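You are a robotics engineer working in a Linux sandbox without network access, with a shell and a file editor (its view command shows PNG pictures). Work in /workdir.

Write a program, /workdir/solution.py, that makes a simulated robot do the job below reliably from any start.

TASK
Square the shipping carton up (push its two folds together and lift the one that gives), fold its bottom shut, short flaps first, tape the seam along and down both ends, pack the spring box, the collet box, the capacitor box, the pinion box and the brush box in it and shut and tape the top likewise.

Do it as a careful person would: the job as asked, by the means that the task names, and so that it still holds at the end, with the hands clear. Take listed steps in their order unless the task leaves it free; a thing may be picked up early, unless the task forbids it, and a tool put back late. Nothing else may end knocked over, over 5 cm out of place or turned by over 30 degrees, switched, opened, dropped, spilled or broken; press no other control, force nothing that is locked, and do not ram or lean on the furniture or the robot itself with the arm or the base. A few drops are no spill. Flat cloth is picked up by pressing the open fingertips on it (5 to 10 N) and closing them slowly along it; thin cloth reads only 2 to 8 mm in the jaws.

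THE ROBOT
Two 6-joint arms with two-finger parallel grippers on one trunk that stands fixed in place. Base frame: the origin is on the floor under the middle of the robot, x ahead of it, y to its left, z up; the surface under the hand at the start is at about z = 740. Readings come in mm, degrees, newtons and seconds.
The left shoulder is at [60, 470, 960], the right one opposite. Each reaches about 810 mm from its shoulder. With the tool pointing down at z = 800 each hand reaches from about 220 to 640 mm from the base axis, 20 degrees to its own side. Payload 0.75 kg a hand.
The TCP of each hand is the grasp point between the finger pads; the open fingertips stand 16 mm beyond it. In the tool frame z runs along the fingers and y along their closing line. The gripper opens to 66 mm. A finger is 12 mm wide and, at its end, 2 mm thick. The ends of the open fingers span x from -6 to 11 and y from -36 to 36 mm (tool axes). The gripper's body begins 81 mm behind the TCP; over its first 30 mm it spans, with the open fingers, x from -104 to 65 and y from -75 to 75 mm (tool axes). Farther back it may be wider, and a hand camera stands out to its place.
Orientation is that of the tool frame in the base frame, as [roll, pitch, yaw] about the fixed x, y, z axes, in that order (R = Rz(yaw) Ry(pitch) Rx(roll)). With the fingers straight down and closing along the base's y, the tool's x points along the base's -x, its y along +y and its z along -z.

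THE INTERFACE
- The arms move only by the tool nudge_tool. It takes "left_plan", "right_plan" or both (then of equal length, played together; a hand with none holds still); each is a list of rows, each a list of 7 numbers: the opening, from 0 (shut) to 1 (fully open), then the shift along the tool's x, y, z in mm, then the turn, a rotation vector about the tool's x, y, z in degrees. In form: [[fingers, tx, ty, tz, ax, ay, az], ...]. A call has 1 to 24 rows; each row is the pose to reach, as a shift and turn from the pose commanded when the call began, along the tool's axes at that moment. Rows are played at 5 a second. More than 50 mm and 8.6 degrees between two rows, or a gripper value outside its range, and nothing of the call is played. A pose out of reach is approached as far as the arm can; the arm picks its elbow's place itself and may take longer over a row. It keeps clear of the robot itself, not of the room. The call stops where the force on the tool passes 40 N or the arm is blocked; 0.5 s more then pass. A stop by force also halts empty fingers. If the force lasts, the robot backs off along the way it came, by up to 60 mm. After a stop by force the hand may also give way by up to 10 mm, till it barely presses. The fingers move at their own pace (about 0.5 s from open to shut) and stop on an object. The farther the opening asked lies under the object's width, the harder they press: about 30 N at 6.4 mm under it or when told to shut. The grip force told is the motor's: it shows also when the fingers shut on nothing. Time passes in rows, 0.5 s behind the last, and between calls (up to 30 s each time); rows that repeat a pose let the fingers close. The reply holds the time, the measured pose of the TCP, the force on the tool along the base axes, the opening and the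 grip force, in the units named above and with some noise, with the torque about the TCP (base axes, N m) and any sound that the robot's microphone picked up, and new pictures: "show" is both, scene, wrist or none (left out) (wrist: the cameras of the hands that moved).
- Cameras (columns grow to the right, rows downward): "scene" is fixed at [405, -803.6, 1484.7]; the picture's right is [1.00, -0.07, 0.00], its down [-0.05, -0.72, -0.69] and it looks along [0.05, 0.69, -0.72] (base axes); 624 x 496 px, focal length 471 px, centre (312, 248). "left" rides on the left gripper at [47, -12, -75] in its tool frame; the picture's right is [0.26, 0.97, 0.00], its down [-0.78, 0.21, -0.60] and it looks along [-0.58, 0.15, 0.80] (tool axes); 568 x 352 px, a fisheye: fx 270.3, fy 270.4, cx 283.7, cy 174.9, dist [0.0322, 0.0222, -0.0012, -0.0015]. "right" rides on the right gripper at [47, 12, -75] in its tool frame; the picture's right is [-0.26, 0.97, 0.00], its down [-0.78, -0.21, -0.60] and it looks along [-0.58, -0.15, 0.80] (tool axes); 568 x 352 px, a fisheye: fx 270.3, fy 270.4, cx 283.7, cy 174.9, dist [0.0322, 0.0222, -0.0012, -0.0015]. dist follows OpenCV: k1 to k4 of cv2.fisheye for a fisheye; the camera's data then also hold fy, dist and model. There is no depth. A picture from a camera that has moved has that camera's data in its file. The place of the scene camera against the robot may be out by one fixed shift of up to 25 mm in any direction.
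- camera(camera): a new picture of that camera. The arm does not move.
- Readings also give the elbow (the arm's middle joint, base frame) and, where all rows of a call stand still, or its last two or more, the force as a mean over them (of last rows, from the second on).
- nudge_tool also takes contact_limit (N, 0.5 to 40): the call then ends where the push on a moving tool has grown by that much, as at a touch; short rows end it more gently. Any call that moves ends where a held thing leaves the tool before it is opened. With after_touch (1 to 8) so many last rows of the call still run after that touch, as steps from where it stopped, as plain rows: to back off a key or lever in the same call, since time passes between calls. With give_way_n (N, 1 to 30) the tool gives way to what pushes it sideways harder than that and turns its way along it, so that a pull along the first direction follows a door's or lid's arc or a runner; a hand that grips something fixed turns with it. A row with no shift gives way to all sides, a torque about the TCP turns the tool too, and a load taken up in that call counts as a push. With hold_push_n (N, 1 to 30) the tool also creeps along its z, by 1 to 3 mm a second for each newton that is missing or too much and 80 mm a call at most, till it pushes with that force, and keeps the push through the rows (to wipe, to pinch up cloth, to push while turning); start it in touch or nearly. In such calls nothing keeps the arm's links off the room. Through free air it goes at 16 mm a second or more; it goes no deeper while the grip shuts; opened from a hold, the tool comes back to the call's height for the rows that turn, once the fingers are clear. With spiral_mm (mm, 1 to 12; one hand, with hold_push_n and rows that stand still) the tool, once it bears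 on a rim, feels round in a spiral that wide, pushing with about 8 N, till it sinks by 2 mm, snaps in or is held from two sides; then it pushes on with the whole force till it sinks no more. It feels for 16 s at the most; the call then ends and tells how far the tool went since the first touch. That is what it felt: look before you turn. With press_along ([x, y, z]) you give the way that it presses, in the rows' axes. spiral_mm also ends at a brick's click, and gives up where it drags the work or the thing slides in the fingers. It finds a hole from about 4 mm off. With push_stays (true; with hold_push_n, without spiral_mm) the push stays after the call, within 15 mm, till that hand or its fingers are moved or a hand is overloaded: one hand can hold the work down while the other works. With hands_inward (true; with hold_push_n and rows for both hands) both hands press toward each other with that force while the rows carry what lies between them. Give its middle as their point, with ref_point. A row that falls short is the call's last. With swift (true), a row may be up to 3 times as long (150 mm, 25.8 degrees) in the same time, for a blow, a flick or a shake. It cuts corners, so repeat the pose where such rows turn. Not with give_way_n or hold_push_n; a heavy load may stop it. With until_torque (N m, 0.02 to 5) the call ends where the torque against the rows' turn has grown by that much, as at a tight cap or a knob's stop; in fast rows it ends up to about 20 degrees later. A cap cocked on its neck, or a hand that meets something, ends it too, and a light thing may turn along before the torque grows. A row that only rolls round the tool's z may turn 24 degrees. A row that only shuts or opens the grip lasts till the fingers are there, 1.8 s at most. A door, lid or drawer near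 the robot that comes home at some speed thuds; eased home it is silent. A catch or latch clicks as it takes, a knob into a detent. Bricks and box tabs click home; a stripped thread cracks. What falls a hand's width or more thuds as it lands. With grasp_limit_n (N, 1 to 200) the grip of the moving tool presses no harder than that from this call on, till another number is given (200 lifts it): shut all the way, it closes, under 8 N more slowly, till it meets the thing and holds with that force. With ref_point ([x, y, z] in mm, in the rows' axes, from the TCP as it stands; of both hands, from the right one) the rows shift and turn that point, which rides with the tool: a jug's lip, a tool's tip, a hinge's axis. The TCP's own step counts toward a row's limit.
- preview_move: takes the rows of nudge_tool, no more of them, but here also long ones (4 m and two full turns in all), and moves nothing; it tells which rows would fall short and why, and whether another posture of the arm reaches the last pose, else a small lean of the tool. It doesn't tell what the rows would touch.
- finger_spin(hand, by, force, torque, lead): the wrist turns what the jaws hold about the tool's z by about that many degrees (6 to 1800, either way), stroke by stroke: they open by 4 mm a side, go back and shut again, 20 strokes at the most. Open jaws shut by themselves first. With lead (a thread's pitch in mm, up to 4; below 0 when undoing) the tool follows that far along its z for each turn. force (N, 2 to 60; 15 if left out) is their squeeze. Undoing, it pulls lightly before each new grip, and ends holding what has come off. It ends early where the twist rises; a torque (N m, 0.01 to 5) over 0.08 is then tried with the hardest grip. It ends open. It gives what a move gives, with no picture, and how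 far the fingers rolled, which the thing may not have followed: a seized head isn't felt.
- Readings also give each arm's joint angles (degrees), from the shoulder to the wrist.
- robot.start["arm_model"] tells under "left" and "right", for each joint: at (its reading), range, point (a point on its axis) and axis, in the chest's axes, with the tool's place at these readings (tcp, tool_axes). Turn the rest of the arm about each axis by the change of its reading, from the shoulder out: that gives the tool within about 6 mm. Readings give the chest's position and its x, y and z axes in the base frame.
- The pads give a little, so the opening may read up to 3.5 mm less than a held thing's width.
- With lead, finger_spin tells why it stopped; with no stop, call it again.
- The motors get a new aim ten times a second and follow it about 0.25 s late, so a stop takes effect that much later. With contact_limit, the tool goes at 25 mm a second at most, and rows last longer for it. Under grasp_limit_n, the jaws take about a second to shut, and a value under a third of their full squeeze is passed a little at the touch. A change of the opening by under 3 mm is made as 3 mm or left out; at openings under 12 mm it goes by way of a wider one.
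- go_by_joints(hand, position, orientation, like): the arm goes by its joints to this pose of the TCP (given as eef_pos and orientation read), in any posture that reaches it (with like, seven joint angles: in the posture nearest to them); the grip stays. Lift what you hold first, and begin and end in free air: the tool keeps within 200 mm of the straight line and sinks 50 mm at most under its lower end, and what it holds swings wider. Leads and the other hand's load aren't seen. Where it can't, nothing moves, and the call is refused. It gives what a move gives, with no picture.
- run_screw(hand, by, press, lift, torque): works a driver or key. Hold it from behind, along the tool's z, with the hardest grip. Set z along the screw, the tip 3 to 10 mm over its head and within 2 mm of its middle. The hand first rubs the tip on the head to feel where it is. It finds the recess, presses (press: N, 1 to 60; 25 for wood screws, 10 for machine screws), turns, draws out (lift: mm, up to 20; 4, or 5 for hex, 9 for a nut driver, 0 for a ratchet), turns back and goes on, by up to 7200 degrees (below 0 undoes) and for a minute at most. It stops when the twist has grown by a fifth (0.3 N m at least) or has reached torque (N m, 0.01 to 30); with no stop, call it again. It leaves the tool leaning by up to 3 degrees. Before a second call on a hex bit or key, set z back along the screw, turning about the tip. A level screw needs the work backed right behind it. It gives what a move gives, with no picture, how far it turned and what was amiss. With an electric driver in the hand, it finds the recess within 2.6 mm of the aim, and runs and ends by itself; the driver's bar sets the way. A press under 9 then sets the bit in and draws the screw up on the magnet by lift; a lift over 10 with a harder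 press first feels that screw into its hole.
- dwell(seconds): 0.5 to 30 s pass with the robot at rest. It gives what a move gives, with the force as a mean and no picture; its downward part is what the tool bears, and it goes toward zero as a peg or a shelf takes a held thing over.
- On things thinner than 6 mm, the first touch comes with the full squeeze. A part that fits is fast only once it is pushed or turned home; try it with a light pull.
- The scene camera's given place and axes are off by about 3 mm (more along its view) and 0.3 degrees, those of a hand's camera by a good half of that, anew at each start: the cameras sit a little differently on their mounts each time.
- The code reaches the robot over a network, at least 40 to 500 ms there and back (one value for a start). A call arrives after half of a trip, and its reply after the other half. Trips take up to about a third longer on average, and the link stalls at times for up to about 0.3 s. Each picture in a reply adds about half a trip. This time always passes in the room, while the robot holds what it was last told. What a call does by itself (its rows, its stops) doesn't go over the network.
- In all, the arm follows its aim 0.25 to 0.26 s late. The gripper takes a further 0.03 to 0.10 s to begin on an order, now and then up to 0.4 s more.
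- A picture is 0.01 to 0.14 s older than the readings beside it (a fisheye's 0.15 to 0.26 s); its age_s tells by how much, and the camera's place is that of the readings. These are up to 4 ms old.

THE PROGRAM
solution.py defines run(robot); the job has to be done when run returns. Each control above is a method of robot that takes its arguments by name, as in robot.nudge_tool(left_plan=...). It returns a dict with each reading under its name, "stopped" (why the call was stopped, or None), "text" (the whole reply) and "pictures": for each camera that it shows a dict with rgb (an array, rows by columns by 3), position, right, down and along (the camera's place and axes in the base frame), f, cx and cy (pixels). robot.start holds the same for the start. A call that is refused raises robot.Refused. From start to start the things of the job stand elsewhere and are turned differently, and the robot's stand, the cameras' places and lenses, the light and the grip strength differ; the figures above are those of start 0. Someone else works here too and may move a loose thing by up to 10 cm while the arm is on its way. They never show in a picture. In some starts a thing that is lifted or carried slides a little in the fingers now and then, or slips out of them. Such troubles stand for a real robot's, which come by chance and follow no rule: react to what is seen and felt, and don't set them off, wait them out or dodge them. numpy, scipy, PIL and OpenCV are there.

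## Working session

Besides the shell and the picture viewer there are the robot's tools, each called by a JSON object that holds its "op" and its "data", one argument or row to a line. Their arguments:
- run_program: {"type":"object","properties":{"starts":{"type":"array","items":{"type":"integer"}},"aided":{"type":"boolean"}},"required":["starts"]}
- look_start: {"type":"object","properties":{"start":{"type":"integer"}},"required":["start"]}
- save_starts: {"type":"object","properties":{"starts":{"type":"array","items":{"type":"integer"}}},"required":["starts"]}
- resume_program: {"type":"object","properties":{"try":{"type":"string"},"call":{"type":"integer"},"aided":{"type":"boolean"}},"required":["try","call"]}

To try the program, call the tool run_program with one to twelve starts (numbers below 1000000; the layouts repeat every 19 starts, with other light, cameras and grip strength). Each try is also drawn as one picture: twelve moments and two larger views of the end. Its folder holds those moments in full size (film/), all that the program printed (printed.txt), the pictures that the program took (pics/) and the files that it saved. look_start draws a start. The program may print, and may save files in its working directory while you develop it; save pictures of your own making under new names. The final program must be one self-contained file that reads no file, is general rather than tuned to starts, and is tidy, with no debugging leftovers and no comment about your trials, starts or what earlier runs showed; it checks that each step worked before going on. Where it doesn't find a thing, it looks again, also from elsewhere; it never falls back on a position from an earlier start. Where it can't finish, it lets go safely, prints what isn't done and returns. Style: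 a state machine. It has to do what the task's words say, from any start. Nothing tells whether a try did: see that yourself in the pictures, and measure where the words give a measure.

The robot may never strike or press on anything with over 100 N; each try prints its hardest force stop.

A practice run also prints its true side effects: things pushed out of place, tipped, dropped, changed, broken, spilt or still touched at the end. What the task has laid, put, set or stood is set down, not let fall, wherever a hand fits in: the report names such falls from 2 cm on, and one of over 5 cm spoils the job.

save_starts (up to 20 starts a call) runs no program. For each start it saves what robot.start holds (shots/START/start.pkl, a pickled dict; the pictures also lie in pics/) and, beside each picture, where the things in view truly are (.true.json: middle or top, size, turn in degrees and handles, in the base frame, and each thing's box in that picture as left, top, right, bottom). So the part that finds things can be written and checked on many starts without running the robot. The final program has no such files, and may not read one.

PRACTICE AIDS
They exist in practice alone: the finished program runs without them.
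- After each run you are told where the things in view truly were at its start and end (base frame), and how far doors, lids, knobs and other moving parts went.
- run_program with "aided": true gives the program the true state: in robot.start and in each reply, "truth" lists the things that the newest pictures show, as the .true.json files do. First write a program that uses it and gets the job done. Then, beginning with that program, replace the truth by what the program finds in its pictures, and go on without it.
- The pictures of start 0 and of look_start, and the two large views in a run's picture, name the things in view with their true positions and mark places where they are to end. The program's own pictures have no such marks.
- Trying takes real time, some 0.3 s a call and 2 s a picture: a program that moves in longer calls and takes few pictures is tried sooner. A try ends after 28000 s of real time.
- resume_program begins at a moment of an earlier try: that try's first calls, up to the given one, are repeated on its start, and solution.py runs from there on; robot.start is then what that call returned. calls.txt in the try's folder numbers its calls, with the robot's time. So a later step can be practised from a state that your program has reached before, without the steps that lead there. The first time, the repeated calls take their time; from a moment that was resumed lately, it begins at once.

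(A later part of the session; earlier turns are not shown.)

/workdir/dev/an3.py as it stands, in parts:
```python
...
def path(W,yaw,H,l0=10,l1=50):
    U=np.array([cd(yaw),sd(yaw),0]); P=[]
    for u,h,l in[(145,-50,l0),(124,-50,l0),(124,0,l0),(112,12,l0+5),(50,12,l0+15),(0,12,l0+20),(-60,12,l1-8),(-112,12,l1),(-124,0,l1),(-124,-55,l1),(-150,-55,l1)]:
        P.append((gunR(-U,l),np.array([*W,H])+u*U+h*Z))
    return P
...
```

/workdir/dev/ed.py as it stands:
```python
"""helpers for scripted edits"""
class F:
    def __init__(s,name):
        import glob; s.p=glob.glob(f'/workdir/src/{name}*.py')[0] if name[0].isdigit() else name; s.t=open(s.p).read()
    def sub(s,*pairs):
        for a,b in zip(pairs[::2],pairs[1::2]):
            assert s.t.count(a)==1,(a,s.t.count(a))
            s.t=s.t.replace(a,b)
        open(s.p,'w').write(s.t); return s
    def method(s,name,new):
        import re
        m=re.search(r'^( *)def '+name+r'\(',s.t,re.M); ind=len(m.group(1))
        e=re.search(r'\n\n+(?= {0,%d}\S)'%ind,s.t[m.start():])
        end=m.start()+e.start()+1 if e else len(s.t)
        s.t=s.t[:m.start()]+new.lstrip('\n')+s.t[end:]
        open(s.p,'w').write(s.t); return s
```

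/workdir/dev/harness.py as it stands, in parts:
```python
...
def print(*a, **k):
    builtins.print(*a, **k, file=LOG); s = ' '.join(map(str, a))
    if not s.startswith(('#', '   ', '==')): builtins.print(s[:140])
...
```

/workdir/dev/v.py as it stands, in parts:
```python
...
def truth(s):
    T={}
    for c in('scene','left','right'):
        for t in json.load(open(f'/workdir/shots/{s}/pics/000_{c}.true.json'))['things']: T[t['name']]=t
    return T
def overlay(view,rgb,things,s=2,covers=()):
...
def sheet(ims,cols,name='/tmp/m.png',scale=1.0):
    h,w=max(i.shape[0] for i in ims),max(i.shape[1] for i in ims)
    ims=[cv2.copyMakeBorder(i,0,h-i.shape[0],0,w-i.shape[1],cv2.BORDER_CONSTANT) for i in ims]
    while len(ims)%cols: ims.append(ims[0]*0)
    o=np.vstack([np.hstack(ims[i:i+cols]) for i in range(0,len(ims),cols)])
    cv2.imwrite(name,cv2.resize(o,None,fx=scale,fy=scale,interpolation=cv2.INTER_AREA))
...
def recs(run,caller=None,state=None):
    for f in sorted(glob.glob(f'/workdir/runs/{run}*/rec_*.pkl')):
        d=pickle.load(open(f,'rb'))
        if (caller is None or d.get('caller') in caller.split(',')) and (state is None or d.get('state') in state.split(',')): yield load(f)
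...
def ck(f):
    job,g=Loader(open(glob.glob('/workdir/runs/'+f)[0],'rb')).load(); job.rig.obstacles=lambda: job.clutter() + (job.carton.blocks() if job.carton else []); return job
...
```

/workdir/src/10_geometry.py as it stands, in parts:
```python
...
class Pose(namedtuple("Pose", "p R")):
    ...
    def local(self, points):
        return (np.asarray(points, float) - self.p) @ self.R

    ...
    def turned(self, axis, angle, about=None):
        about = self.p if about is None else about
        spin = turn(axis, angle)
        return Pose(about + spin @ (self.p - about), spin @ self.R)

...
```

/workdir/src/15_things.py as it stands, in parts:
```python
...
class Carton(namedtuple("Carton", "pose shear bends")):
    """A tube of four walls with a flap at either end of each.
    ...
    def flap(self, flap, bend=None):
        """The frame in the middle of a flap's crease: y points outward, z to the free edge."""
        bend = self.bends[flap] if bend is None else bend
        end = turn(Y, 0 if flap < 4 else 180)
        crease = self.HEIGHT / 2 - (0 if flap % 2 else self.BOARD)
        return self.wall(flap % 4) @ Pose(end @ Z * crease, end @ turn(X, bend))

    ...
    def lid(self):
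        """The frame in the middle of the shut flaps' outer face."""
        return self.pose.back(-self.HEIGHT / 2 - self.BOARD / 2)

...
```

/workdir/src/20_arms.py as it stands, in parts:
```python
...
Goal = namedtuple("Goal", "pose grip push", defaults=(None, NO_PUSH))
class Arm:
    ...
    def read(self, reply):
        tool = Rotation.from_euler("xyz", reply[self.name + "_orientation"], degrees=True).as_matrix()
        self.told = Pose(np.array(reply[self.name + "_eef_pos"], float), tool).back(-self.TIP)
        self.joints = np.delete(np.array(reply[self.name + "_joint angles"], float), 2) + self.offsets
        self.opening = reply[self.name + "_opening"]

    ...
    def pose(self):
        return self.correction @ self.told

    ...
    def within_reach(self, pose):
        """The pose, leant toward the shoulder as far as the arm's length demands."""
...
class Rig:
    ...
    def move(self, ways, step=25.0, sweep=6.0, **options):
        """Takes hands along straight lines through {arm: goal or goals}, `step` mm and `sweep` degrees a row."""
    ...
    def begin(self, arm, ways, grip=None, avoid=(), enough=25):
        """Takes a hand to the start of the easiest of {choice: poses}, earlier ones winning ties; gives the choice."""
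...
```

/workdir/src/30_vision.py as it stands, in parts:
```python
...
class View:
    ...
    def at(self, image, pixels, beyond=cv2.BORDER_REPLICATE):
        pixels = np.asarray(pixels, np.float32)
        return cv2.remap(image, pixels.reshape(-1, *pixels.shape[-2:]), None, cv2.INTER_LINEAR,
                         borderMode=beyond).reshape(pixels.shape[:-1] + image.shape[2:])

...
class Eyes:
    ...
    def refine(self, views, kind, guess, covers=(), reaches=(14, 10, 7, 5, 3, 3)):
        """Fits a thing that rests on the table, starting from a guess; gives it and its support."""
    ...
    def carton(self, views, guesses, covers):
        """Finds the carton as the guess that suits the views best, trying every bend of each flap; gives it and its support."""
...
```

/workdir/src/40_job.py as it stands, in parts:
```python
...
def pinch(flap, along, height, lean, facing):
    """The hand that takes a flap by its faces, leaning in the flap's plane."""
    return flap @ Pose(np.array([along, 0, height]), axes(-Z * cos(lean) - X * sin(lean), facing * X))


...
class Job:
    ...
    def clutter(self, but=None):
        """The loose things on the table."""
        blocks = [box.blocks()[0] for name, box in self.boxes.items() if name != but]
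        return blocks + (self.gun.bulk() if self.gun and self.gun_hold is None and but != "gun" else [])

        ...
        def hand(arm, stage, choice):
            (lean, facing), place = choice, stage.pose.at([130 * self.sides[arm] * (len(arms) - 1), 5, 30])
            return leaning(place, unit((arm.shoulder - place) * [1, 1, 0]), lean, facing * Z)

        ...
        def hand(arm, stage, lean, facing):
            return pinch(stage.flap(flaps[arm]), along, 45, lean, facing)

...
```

```bash
cd /workdir && python - <<'E'
import sys; sys.path.insert(0,'/workdir/dev')
from ed import F
F('40').sub('''            return pinch(stage.flap(flaps[arm]), along, 45, lean, facing)

        def goals(stages, force=0.0):''','''            flap = stage.flap(flaps[arm])
            return pinch(flap, along, 45, lean, facing).turned(flap.R[:, 0], -stage.bends[flaps[arm]])

        def goals(stages, force=0.0):''',
'''{c: [hand(arm, carton, *c) + 70 * Z] + [hand(arm, stage, *c) for stage in stages]''','''{c: [arm.within_reach(hand(arm, carton, *c) + 70 * Z)] + [hand(arm, stage, *c) for stage in stages]''')
E
grep -n "square_up" -A22 src/40_job.py | grep -n "within_reach\|turned"; awk '/== #79[0-9]|== #80[0-9]/{p=1} p{print; n++} n>75{exit}' runs/103_start19/log.txt | cut -c1-250
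```

```text
36:568-            return pinch(flap, along, 45, lean, facing).turned(flap.R[:, 0], -stage.bends[flaps[arm]])
45:577-        choices = {arm: rig.begin(arm, {c: [arm.within_reach(hand(arm, carton, *c) + 70 * Z)] + [hand(arm, stage, *c) for stage in stages]
== #790 t=1975 r=1311 take_gun
   refine gun 0.82 d[ 1 -3  0] y1 
#798 gripped l[-1  3  0]o66 r[2 0 1]o22 C[ 461 -150  790] y-45 t0 w90 b88/51/87/41
== #800 t=2004 r=1327 tape
   held_gun 0.64 hold[-39. -17.  -8.] s30 roller error [-1.7 -0.4 -1.1] 
   locate 0.80 d[1 1 0] y0 w0 b1/1/-1/-0  C[ 461 -150  790] y-45 t0 w90 b88/51/87/41 
#815 held l[-3  2  6]o65 r[-1  2  2]o22 C[ 451 -156  790] y-40 t0 w90 b90/90/90/41 roller[156  14  87] lean8 hold[-40 -16  -2] s32
   refine 0.90 d[0 0 0] y0 w1 b-0/-0/-0/49  C[ 451 -156  790] y-40 t0 w90 b90/90/90/41 
#819 near l[-3  2  6]o65 r[ 0 -1 -5]o22  roller[129  -1 -55] lean8 hold[-40 -16  -2] s32
#820 ('land', -15) l[-3  2  6]o65 r[-7  8 -6]o22  roller[125  -2 -56] lean11 hold[-41 -17  -2] s33 rip
#821 ('land', -5) l[-3  2  6]o65 r[-1  1 -5]o23 C[ 451 -157  790] y-40 t0 w90 b90/90/90/41 roller[128  -1 -55] lean14 hold[-41 -17  -2] s33
#822 ('land', 0) l[-3  2  6]o65 r[ 1 -2 -4]o23  roller[126  -2 -55] lean14 hold[-42 -17  -2] s33
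#822 ('pressed', array([-20.,   0.,   0.])) l[-3  2  6]o65 r[ 1 -2 -4]o23  roller[126  -2 -55] lean14 hold[-42 -17  -2] s33
#823 rolled l[-3  2  6]o65 r[ 0 -2 -6]o23  roller[127  -5 -25] lean14 hold[-41 -17  -2] s33
#826 near l[-3  1  6]o65 r[  6 -10  -3]o22  roller[126  -4 -55] lean10 hold[-42 -16  -2] s32
#827 ('land', -2) l[-3  1  6]o65 r[-1  0 -4]o23  roller[125  -3 -57] lean14 hold[-44 -17  -2] s33
#827 ('pressed', array([-22.,   0.,   0.])) l[-3  1  6]o65 r[-1  0 -4]o23  roller[125  -3 -57] lean14 hold[-44 -17  -2] s33
#828 rolled l[-3  1  6]o65 r[ 0 -2 -6]o24  roller[127  -6 -28] lean15 hold[-45 -17  -2] s33
#831 near l[-3  1  6]o65 r[  7 -10  -3]o22  roller[127   8 -58] lean10 hold[-46 -17  -3] s33
#832 ('land', 0) l[-3  1  6]o65 r[ 0 -1 -4]o23  roller[125  11 -60] lean14 hold[-47 -17  -3] s32
#832 ('pressed', array([-23.,  14.,   0.])) l[-3  1  6]o65 r[ 0 -1 -4]o23  roller[125  11 -60] lean14 hold[-47 -17  -3] s32
#833 rolled l[-3  1  6]o65 r[ 0 -1 -6]o24  roller[126  11 -30] lean14 hold[-47 -18  -3] s32
#837 near l[-3  1  6]o65 r[  6 -11   2]o22  roller[126 -12 -56] lean11 hold[-49 -16  -3] s31
#838 ('land', 2) l[-3  1  6]o65 r[ 1 -4  2]o23 C[ 451 -157  790] y-40 t0 w90 b90/90/90/42 roller[128 -10 -56] lean14 hold[-49 -17  -3] s30
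#838 ('pressed', array([-21., -14.,   0.])) l[-3  1  6]o65 r[ 1 -4  2]o23  roller[128 -10 -56] lean14 hold[-49 -17  -3] s30
#839 rolled l[-3  1  6]o65 r[-2 -2 -2]o24 C[ 451 -157  790] y-40 t0 w90 b90/90/90/37 roller[126 -10 -29] lean14 hold[-49 -17  -3] s30
tape: the tape does not take
== #846 t=2098 r=1412 put_gun
#853 down r[ 4 -4  8]o22 C[ 451 -156  790] y-40 t0 w90 b88/51/89/40 roller[ 545 -172  -72] lean85 hold[-57 -22 -11] s67 snap
   locate gun 0.82 d[ 1 -5  0] y-0 
   carton 0.89 d[0 0 0] y-0 w1 b-0/1/2/-1  C[ 451 -156  790] y-40 t0 w90 b88/53/87/37 
== #864 t=2143 r=1443 check_tape
   tape_is_whole False 
check_tape: the tape is not whole
   carton 0.88 d[1 0 0] y-0 w0 b-1/1/2/-0  C[ 451 -156  790] y-40 t0 w90 b88/53/87/37 
== #882 t=2190 r=1468 fold_long
#885 [(-42, 38), (15, 32)] l[0 0 5]o0 r[-1  0  0]o0 C[ 451 -156  790] y-40 t0 w90 b88/53/87/37
   locate 0.89 d[0 0 0] y-0 w1 b-0/1/2/-1  C[ 451 -156  790] y-40 t0 w90 b88/53/87/37 
#892 [0. 0.] l[4 2 3]o0 r[-1  0 -1]o0 C[ 451 -156  790] y-40 t0 w90 b90/90/90/47
#893 [0.6 0. ] l[4 2 3]o0 r[-1 -1 -1]o0 C[ 451 -156  790] y-40 t0 w90 b90/90/90/60
#894 [ 1.2 -0.1] l[4 2 3]o0 r[-1 -1 -1]o0 C[ 451 -156  790] y-40 t0 w90 b90/90/90/74
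#895 [ 1.7 -0.2] l[4 2 3]o0 r[-1  0 -1]o0 C[ 451 -156  790] y-40 t0 w90 b90/90/90/87
   carton 0.86 d[0 1 0] y-0 w1 b-0/1/-1/-1  C[ 451 -157  790] y-40 t0 w90 b88/53/87/48 
== #903 t=2246 r=1511 take_gun
   refine gun 0.83 d[ 2 -4  0] y-0 
#912 gripped l[-1  3  1]o66 r[0 0 0]o22 C[ 451 -157  790] y-40 t0 w90 b88/53/87/48
== #914 t=2277 r=1527 tape
   held_gun 0.61 hold[-41. -17. -10.] s30 roller error [-0.3  0.6 -2.4] 
   locate 0.91 d[0 0 0] y0 w1 b1/2/0/-0  C[ 451 -156  790] y-40 t0 w90 b88/53/87/48 
#927 held l[-6  0  7]o66 r[-1  2  2]o22 C[ 451 -157  790] y-40 t0 w90 b90/90/90/90 roller[151  13  85] lean9 hold[-42 -16  -3] s33
   refine 0.93 d[0 0 0] y0 w1 b-0/-0/-0/-0  C[ 451 -157  790] y-40 t0 w90 b90/90/90/90 
#931 near l[-6 -1  7]o66 r[ 1  0 -5]o22 C[ 452 -158  790] y-40 t0 w90 b90/90/90/90 roller[128  -2 -53] lean8 hold[-41 -15  -3] s33
#932 ('land', -16) l[-6 -1  7]o66 r[-7  9 -6]o22  roller[127  -2 -56] lean12 hold[-43 -17  -3] s34 rip
#933 ('land', -5) l[-6 -1  7]o66 r[-1  2 -5]o23  roller[127  -1 -55] lean14 hold[-43 -17  -3] s33
#934 ('land', 0) l[-6 -1  7]o66 r[ 1 -2 -5]o23  roller[127  -4 -54] lean14 hold[-42 -17  -3] s34
#934 ('pressed', array([-21.,   0.,   0.])) l[-6 -1  7]o66 r[ 1 -2 -5]o23  roller[127  -4 -54] lean14 hold[-42 -17  -3] s34
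#935 rolled l[-6 -1  7]o66 r[ 0 -2 -6]o23  roller[127  -6 -25] lean14 hold[-43 -17  -3] s34 snap, rip
#936 overrun l[-6 -1  7]o66 r[-19  28   6]o22  roller[64 11 11] lean6 hold[-43 -16  -3] s33 rip, rip
#941 near l[-6 -1  7]o66 r[-1  0 -1]o22  roller[93 -2 13] lean12 hold[-43 -17  -3] s33 rip
#942 ('land', 0) l[-6 -1  7]o66 r[-3  1  0]o22  roller[91 -2 12] lean12 hold[-42 -17  -3] s33
#942 ('pressed', array([ 0.,  0., -0.])) l[-6 -1  7]o66 r[-3  1  0]o22  roller[91 -2 12] lean12 hold[-42 -17  -3] s33
#943 rolled l[-6 -1  7]o66 r[-3 -1  0]o22 C[ 452 -158  790] y-40 t0 w90 b91/90/91/90 roller[63 -5 11] lean12 hold[-43 -17  -3] s34 rip
#944 rolled l[-6 -1  7]o66 r[-2 -1  0]o22  roller[35 -3 11] lean13 hold[-43 -17  -3] s33 rip
#945 rolled l[-6 -1  6]o66 r[-2 -1  0]o22  roller[ 6 -3 11] lean13 hold[-43 -17  -3] s33 rip
#946 overrun l[-6 -1  6]o66 r[-2 -1  0]o22  roller[ 4 -4 11] lean12 hold[-43 -17  -3] s33
#948 held l[-1  2  7]o0 r[-3  1  2]o22 C[ 452 -159  790] y-40 t0 w90 b91/90/91/90 roller[ 2  0 33] lean12 hold[-42 -17  -2] s33
#951 near l[2 2 7]o0 r[3 1 2]o22  roller[24  2 17] lean13 hold[-42 -17  -2] s33
#952 ('land', 0) l[2 2 7]o0 r[3 1 0]o22  roller[22  4 11] lean12 hold[-43 -17  -3] s33 rip
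#952 ('pressed', array([ 0.,  0., -0.])) l[2 2 7]o0 r[3 1 0]o22  roller[22  4 11] lean12 hold[-43 -17  -3] s33
#953 rolled l[2 1 7]o0 r[0 1 0]o22  roller[-18   1  11] lean12 hold[-43 -18  -3] s32 rip
#954 rolled l[3 1 7]o0 r[1 0 0]o22  roller[-52  -1  12] lean14 hold[-43 -18  -2] s33 rip, rip
#955 rolled l[2 1 7]o0 r[0 0 0]o22  roller[-95  -2  11] lean12 hold[-43 -18  -2] s33 rip
#956 overrun l[3 1 7]o0 r[-4  3 -8]o22  roller[-121   -6    3] lean12 hold[-43 -19  -2] s33
#961 near l[3 1 7]o0 r[-1  1 -2]o22  roller[-125   -1  -14] lean56 hold[-43 -23   0] s33
#962 ('land', -10) l[3 1 7]o0 r[ 6 -3 -1]o23  roller[-125    1  -25] lean51 hold[-44 -22   0] s33 rip
#963 ('land', 0) l[3 1 7]o0 r[-2  1  0]o23  roller[-126    3  -25] lean51 hold[-43 -22   0] s32
```

```bash
cd /workdir && awk '/== #799/{p=1} p{print; n++} n>30{exit}' runs/103_start25/log.txt | cut -c1-220; echo
```

```text
== #799 t=1828 r=1293 tape
   held_gun 0.75 hold[-51. -17.  -5.] s34 roller error [ 3.1  4.2 -3.4] 
   locate 0.95 d[0 1 0] y0 w0 b1/0/-6/-0  C[ 459 -142  790] y-45 t0 w92 b88/48/88/44 
#812 held l[1 5 1]o65 r[-1  2  3]o22 C[ 453 -146  790] y-41 t0 w92 b90/90/90/44 roller[155   3  79] lean8 hold[-48 -14  -5] s35
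   refine 0.87 d[ 3 -1  0] y0 w0 b-0/-0/-0/46  C[ 453 -146  790] y-41 t0 w92 b90/90/90/44 
#816 near l[1 5 1]o65 r[ 0 -1 -3]o22  roller[130  -4 -50] lean8 hold[-48 -15  -5] s35
#817 ('land', -11) l[1 5 1]o65 r[-5  4 -4]o22 C[ 453 -147  790] y-41 t0 w92 b90/90/90/44 roller[128  -3 -51] lean11 hold[-49 -15  -5] s36 rip
#818 ('land', -9) l[1 5 1]o65 r[-3  3 -4]o23  roller[126  -3 -50] lean13 hold[-49 -14  -5] s36
#819 ('land', 0) l[1 4 1]o65 r[ 2 -3 -4]o23  roller[128  -2 -51] lean14 hold[-50 -14  -5] s35
#819 ('pressed', array([-20.,   0.,   0.])) l[1 4 1]o65 r[ 2 -3 -4]o23  roller[128  -2 -51] lean14 hold[-50 -14  -5] s35
#820 rolled l[1 4 1]o65 r[ 0 -4 -6]o23 C[ 453 -147  790] y-41 t0 w92 b90/90/90/41 roller[128  -6 -21] lean14 hold[-48 -14  -4] s36
#823 near l[1 4 1]o65 r[  6 -10  -3]o22  roller[127  -7 -51] lean10 hold[-50 -14  -5] s36
#824 ('land', -1) l[1 4 1]o65 r[ 0 -3 -2]o23 C[ 453 -147  790] y-41 t0 w92 b90/90/90/40 roller[129  -4 -51] lean14 hold[-51 -14  -5] s36
#824 ('pressed', array([-21.,   0.,   0.])) l[1 4 1]o65 r[ 0 -3 -2]o23  roller[129  -4 -51] lean14 hold[-51 -14  -5] s36
#825 rolled l[1 4 1]o65 r[-1 -3 -5]o23 C[ 452 -147  790] y-42 t0 w92 b90/90/90/39 roller[127  -2 -23] lean14 hold[-51 -15  -4] s35
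#830 near l[1 4 1]o65 r[  6 -10  -2]o22  roller[127  12 -53] lean10 hold[-53 -14  -6] s35
#831 ('land', -1) l[1 4 1]o65 r[ 0 -2 -3]o23  roller[125  16 -55] lean13 hold[-54 -14  -5] s35
#831 ('pressed', array([-22.,  14.,   0.])) l[1 4 1]o65 r[ 0 -2 -3]o23  roller[125  16 -55] lean13 hold[-54 -14  -5] s35
#832 rolled l[1 4 1]o65 r[ 0 -2 -5]o23  roller[127  16 -25] lean14 hold[-53 -15  -6] s34
#836 near l[1 3 1]o65 r[  7 -10   1]o22  roller[127 -10 -52] lean10 hold[-55 -14  -6] s34
#837 ('land', 2) l[1 3 1]o65 r[ 1 -5  1]o23 C[ 452 -147  790] y-42 t0 w92 b90/90/90/40 roller[128  -8 -53] lean13 hold[-56 -14  -6] s33
#837 ('pressed', array([-20., -14.,   0.])) l[1 3 1]o65 r[ 1 -5  1]o23  roller[128  -8 -53] lean13 hold[-56 -14  -6] s33
#838 rolled l[1 3 1]o65 r[-1 -2 -2]o23 C[ 452 -148  790] y-42 t0 w92 b90/90/90/38 roller[125  -6 -25] lean13 hold[-56 -15  -6] s32
tape: the tape does not take
== #845 t=1912 r=1371 put_gun
#852 down r[ 5 -1  7]o22 C[ 452 -147  790] y-42 t0 w92 b88/53/88/38 roller[403 -43 -73] lean85 hold[-60 -22 -10] s67 snap
   locate gun 0.91 d[-2 -5  0] y0 
   carton 0.97 d[ 2 -1  0] y-0 w0 b2/2/0/1  C[ 452 -147  790] y-42 t0 w92 b88/53/88/38 
== #863 t=1952 r=1399 check_tape
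   tape_is_whole False 
check_tape: the tape is not whole
```

```bash
cd /workdir && python - <<'E'
import sys; sys.path.insert(0,'/workdir/dev')
from ed import F
F('40').sub('''        rig.begin(left, {0: [press + 95 * Z, press]}, 1.0)
''','''        edges = [self.carton.flap(flap).at([0, 0, Carton.FLAP]) for flap in (Carton.LEFT, Carton.RIGHT)]
        astride = press + (lid.local(edges)[:, 1].mean() - 5) * lid.R[:, 1]
        rig.begin(left, {0: [astride + 95 * Z, press]}, 1.0)
''','''        rig.move({left: press + 60 * Z}, step=12)
''','''        rig.move({left: astride + 62 * Z}, step=12)
''','''[Goal(press + 35 * Z, push=-7 * Z), press]''','''[Goal(astride + 35 * Z, push=-7 * Z), press]''')
E
awk '/== #820|== #821|== #822|== #819/{p=1} p{print; n++} n>42{exit}' runs/103_start31/log.txt | cut -c1-200; echo ------; awk '/#58[0-9]/{p=1} p{print; n++} n>26{exit}' runs/103_start34/log.txt | cut -c1-260
```

```text
== #820 t=1902 r=1306 take_gun
   refine gun 0.70 d[15  0  0] y1 
#828 gripped l[-1  3  3]o66 r[ 1  0 -1]o22 C[ 442 -165  790] y-44 t0 w92 b90/45/89/50
== #830 t=1927 r=1319 tape
   held_gun 0.76 hold[-31. -17. -14.] s54 roller error [ 2.  -0.2 16.7] 
#841 down r[ 5 -4 12]o22 C[ 442 -165  790] y-43 t0 w92 b90/47/88/52 roller[ 626 -127  -73] lean82 hold[-33 -20 -11] s65
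   locate gun 0.77 d[18  0  0] y2 
tape: the tape gun has not tipped against the hand
== #852 t=1984 r=1355 take_gun
   refine gun 0.72 d[17  1  0] y2 
#861 gripped r[ 1 -1 -1]o22 
== #863 t=2009 r=1370 tape
   held_gun 0.68 hold[-34. -17. -10.] s32 roller error [ 9.4 -0.4 -9.6] 
   locate 0.94 d[1 2 0] y-0 w-0 b-2/0/-5/-0  C[ 442 -165  790] y-44 t0 w92 b89/45/89/50 
#877 held l[-3  2  6]o66 r[1 2 3]o22 C[ 443 -166  790] y-44 t0 w92 b90/90/90/90 roller[151   1 103] lean8 hold[-25 -17  -9] s35
   refine 0.88 d[1 2 0] y-1 w0 b-0/-0/0/-0  C[ 443 -166  790] y-44 t0 w92 b90/90/90/90 
#881 near l[-3  1  6]o66 r[ 0 -1 -4]o22  roller[127 -14 -42] lean8 hold[-25 -17 -10] s36
#882 ('land', -6) l[-3  1  6]o66 r[-3  1 -4]o22  roller[127 -12 -43] lean10 hold[-25 -17 -10] s36 rip
#883 ('land', -5) l[-3  1  6]o66 r[-2  1 -3]o22  roller[127 -12 -43] lean11 hold[-25 -17 -10] s35
#884 ('land', -4) l[-3  1  6]o66 r[-1  0 -3]o23  roller[127 -13 -43] lean13 hold[-26 -17 -10] s36
#885 ('land', -1) l[-3  1  6]o66 r[ 0 -2 -3]o23  roller[128 -13 -44] lean14 hold[-26 -17 -10] s36
#885 ('pressed', array([-16.,   0.,   0.])) l[-3  1  6]o66 r[ 0 -2 -3]o23  roller[128 -13 -44] lean14 hold[-26 -17 -10] s36
#886 rolled l[-3  1  6]o66 r[ 0 -3 -4]o23  roller[126 -12 -13] lean13 hold[-26 -17 -10] s35
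#889 near l[-3  1  6]o66 r[ 5 -9 -2]o22 C[ 444 -166  790] y-44 t0 w93 b90/90/90/90 roller[128 -14 -43] lean10 hold[-27 -17 -10] s36 rip snap
#890 ('land', -1) l[-3  1  6]o66 r[-1 -1 -2]o23  roller[128 -12 -45] lean14 hold[-29 -18 -10] s36
#890 ('pressed', array([-17.,   0.,   0.])) l[-3  1  6]o66 r[-1 -1 -2]o23  roller[128 -12 -45] lean14 hold[-29 -18 -10] s36
#891 rolled l[-3  1  6]o66 r[ 0 -2 -4]o23 C[ 443 -166  790] y-44 t0 w92 b90/90/90/90 roller[126 -13 -16] lean14 hold[-28 -17 -10] s36
#894 near l[-3  1  6]o66 r[ 5 -9 -3]o22 C[ 444 -166  790] y-44 t0 w93 b90/90/90/90 roller[126  -4 -46] lean10 hold[-30 -17 -11] s37
#895 ('land', -1) l[-3  1  6]o66 r[-1 -1 -3]o23  roller[127   0 -47] lean14 hold[-30 -17 -11] s36 rip
#895 ('pressed', array([-18.,  14.,   0.])) l[-3  1  6]o66 r[-1 -1 -3]o23  roller[127   0 -47] lean14 hold[-30 -17 -11] s36
#896 rolled l[-3  1  6]o66 r[ 1 -2 -3]o23  roller[126   1 -17] lean14 hold[-31 -17 -10] s36 rip
#897 overrun l[-3  1  6]o66 r[-22  33   2]o22 C[ 444 -167  790] y-44 t0 w93 b90/90/90/90 roller[57 10 13] lean4 hold[-31 -17 -11] s37 rip
#902 near l[-3  1  6]o66 r[-1  0  5]o22  roller[93  4 24] lean12 hold[-31 -17 -10] s36 rip
#903 ('land', -4) l[-3  1  6]o66 r[-4 -1 -5]o22  roller[90 -4 12] lean12 hold[-31 -17 -10] s36
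#904 ('land', 0) l[-3  1  6]o66 r[-2  0  0]o22  roller[92 -1 11] lean12 hold[-32 -17 -11] s36 rip
#904 ('pressed', array([ 0., 14., -5.])) l[-3  1  6]o66 r[-2  0  0]o22  roller[92 -1 11] lean12 hold[-32 -17 -11] s36
#905 rolled l[-3  1  6]o66 r[-3  0  0]o22  roller[61 -1 11] lean12 hold[-32 -17 -10] s36 rip
#906 rolled l[-3  1  6]o66 r[-3  0  0]o22  roller[30 -2 12] lean12 hold[-31 -16 -11] s37 rip
#907 rolled l[-3  1  6]o66 r[-3 -1  0]o22  roller[ 4 -1 12] lean12 hold[-31 -17 -11] s36 rip
#908 overrun l[-3  1  6]o66 r[-3 -1  0]o22  roller[ 2 -3 12] lean12 hold[-31 -17 -11] s37
#910 held l[0 4 6]o0 r[-2  2  2]o22 C[ 445 -167  790] y-44 t0 w93 b90/90/90/90 roller[-2  2 33] lean12 hold[-31 -16 -11] s36
#915 near l[0 4 6]o0 r[1 0 1]o22 C[ 445 -168  790] y-44 t0 w93 b90/90/90/90 roller[17  3 16] lean12 hold[-31 -17 -11] s36
#916 ('land', 0) l[0 4 6]o0 r[2 0 0]o22 C[ 445 -168  790] y-44 t0 w92 b90/90/90/90 roller[17  3 11] lean12 hold[-32 -16 -12] s36 rip
------
#580 ('down', 'collet') l[-2  1  0]o41  box[-210   98  -34] y-5 t1
   locate col 0.89 d[1 0 0] y0 
== #586 t=1393 r=946 pack
   locate col 0.91 d[-2  2  0] y1 
#596 ('picked', 'collet', (2, -11)) r[ 2 -2  0]o41 
!! STOP 599 stopped in row 9 (right hand): the held thing left the tool; the commanded pose is now the measured one
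pack: stopped in row 9 (right hand): the held thing left the tool; the commanded pose is now the measured one
== #605 t=1431 r=966 seek
== #613 t=1446 r=976 pack
   locate cap 0.92 d[3 0 0] y1 
#619 ('picked', 'capacitor', (0, 0, 0, 0)) l[ 0 -1  2]o44 C[ 450 -159  790] y-45 t0 w93 b-0/-52/0/-56
#624 ('down', 'capacitor') l[-1  1  2]o44  box[-210   98  -34] y-5 t1
   locate cap 0.92 d[1 0 0] y-0 
== #630 t=1486 r=999 pack
   locate cap 0.90 d[-2  1  0] y0 
#642 ('picked', 'capacitor', (2, -11)) r[1 0 0]o44 
   locate 0.87 d[-1  0  0] y-0 w1 b1/-2/1/0  C[ 450 -159  790] y-46 t0 w93 b-0/-52/0/-56 
#652 ('down', 'capacitor') r[ 0 -1  1]o44 C[ 450 -159  791] y-45 t0 w93 b-0/-52/0/-56 box[ 33  33 -27] y-1 t7
   carton 0.93 d[0 1 0] y-0 w1 b0/-0/-0/-1  C[ 450 -159  790] y-45 t0 w93 b-0/-52/0/-56 
== #660 t=1540 r=1037 crease_short
#662 (0, 0, -1) r[-2  0  3]o46 C[ 450 -159  790] y-45 t0 w93 b-0/-52/0/-56
   locate 0.96 d[0 1 0] y-0 w0 b0/-1/0/-0  C[ 450 -159  790] y-45 t0 w93 b-0/-52/0/-56 
#667 rolled r[ 4 -4 -2]o2 C[ 450 -159  790] y-45 t0 w93 b-0/-52/54/-56
   carton 0.91 d[0 1 0] y-0 w1 b1/-0/1/-0  C[ 448 -158  790] y-45 t0 w93 b-0/-52/30/-56 
== #676 t=1588 r=1074 crease_short
#678 (0, 8, 1) r[-2 -1  1]o46 C[ 448 -158  790] y-45 t0 w93 b-0/-52/30/-56
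   locate 0.96 d[0 0 0] y-0 w1 b-0/-3/2/-0  C[ 448 -158  790] y-45 t0 w93 b-0/-52/30/-56 
```

```bash
cd /workdir && ls runs/103_start34 | grep -v "^rec_\|^ck_"; grep -il "dropped\|slip" runs/10[0-3]*/*.txt runs/09*/*.txt; grep -h "left the tool" runs/*/log.txt | grep -v STOP | cut -c1-100 | sort | uniq -c; grep -l "left the tool" runs/*/log.txt; sed -n 597,601p runs/103_start34/calls.txt | cut -c1-300
```

```text
calls.txt
film
film.png
log.txt
pics
plays.txt
printed.txt
solution.py
      1 pack: stopped in row 5 (left hand): the held thing left the tool; the commanded pose is now the meas
      1 pack: stopped in row 5 (right hand): the held thing left the tool; the commanded pose is now the mea
      1 pack: stopped in row 9 (left hand): the held thing left the tool; the commanded pose is now the meas
      1 pack: stopped in row 9 (right hand): the held thing left the tool; the commanded pose is now the mea
      1 put_back: stopped in row 12 (right hand): the held thing left the tool; the commanded pose is now th
      1 put_back: stopped in row 4 (right hand): the held thing left the tool; the commanded pose is now the
      1 put_gun: stopped in row 8 (right hand): the held thing left the tool; the commanded pose is now the 
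      1 take_gun: stopped in row 15 (right hand): the held thing left the tool; the commanded pose is now th
      1 take_gun: stopped in row 8 (right hand): the held thing left the tool; the commanded pose is now the
      1 take_gun: stopped in row 9 (right hand): the held thing left the tool; the commanded pose is now the
runs/090_start12/log.txt
runs/099_start2/log.txt
runs/099_start3/log.txt
runs/099_start7/log.txt
runs/101_start1/log.txt
runs/101_start19/log.txt
runs/103_start19/log.txt
runs/103_start25/log.txt
runs/103_start34/log.txt
597 1414.6 s nudge_tool
598 1416.5 s nudge_tool
599 1419.4 s nudge_tool
600 1420.7 s nudge_tool
601 1424.5 s nudge_tool
```

```bash
cd /workdir && cat > /tmp/a.py <<'E'
exec(open('/workdir/dev/v.py').read())
ims=[]
for r in recs('103_start31',state='take_gun'):
    if r.n<800 or r.n>850: continue
    print(r.name,[v.name for v in r.views], r.gun)
    known=r.gun
    for v in r.views:
        pass
    job=ck('103_start31/ck_0820*')
    g,s=job.eyes.refine(r.views,'gun',job.gun,job.clutter(but='gun'),(20,14,10,7,5,3))
    print(job.gun.pose.p,g.pose.p,s,[ (t['centre'],t['yaw']) for t in r.truth.values() if 'gun' in t['name']] if isinstance(r.truth,dict) else '')
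    ims+=[overlay(v,v.rgb,[('gun',g)],s=2) for v in r.views]
sheet(ims,2,scale=0.8)
E
python /tmp/a.py; sed -n 1,470p src/30_vision.py | grep -n "def \|^class " 
```

```text
103_start31:824 ['right', 'scene'] Gun(pose=Pose(p=array([ 698. , -642.5,  769. ]), R=array([[ 1., -0.,  0.],
       [ 0.,  1.,  0.],
       [ 0.,  0.,  1.]])))
[ 698.  -642.5  769. ] [ 695.7 -642.3  769. ] 0.7036290322580645 [([679.0, -639.0, 769.0], 2.0)]
5:def ramp(value, low, high):
9:def cast(blocks, origin, rays):
22:class View:
32:    def __init__(self, name, picture, correction, arms):
47:    def make(self, x):
50:    def adjust(self, x):
53:    def project(self, points, pose=None):
61:    def rays(self, pixels):
69:    def unhidden(self, arms):
86:    def at(self, image, pixels, beyond=cv2.BORDER_REPLICATE):
91:    def shows(self, pixels):
94:    def table_chroma(self, covers):
104:    def tint(self, kind):
132:def places(blocks, number, local):
137:def edge_points(blocks, spacing):
150:def edges_in(view, kind, blocks, covers=(), masked=True):
171:def contrasts(view, kind, edges, reach):
179:    def drop(image, weights):
189:def evidence(views, kind, thing, covers=()):
197:def support(views, kind, thing, covers=()):
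204:def merit(views, carton, covers):
211:def fit(views, kind, make, spread, reaches, covers=()):
247:def search(views, kind, thing, radius, turns, count=3):
272:def spots(views, kind, height):
287:class Eyes:
292:    def __init__(self, rig):
299:    def views(self, *names):
308:    def balance(self, views, covers):
317:    def refine(self, views, kind, guess, covers=(), reaches=(14, 10, 7, 5, 3, 3)):
324:        def make(x):
340:    def locate(self, views, kind, guess, covers=(), radius=130, turns=range(-40, 41, 10)):
349:    def carton(self, views, guesses, covers):
351:        def worth(carton):
354:        def swept(carton):
366:    def free_places(self, views, covers):
385:    def tape_is_whole(self, views, carton, depth):
402:    def find(self, views, kind, shapes, covers):
419:    def register(self, view, carton):
429:    def calibrate(self, scene, carton, shots):
441:        def misses(x):
457:    def held_gun(self, views, hold, covers):
461:            def make(x):
```

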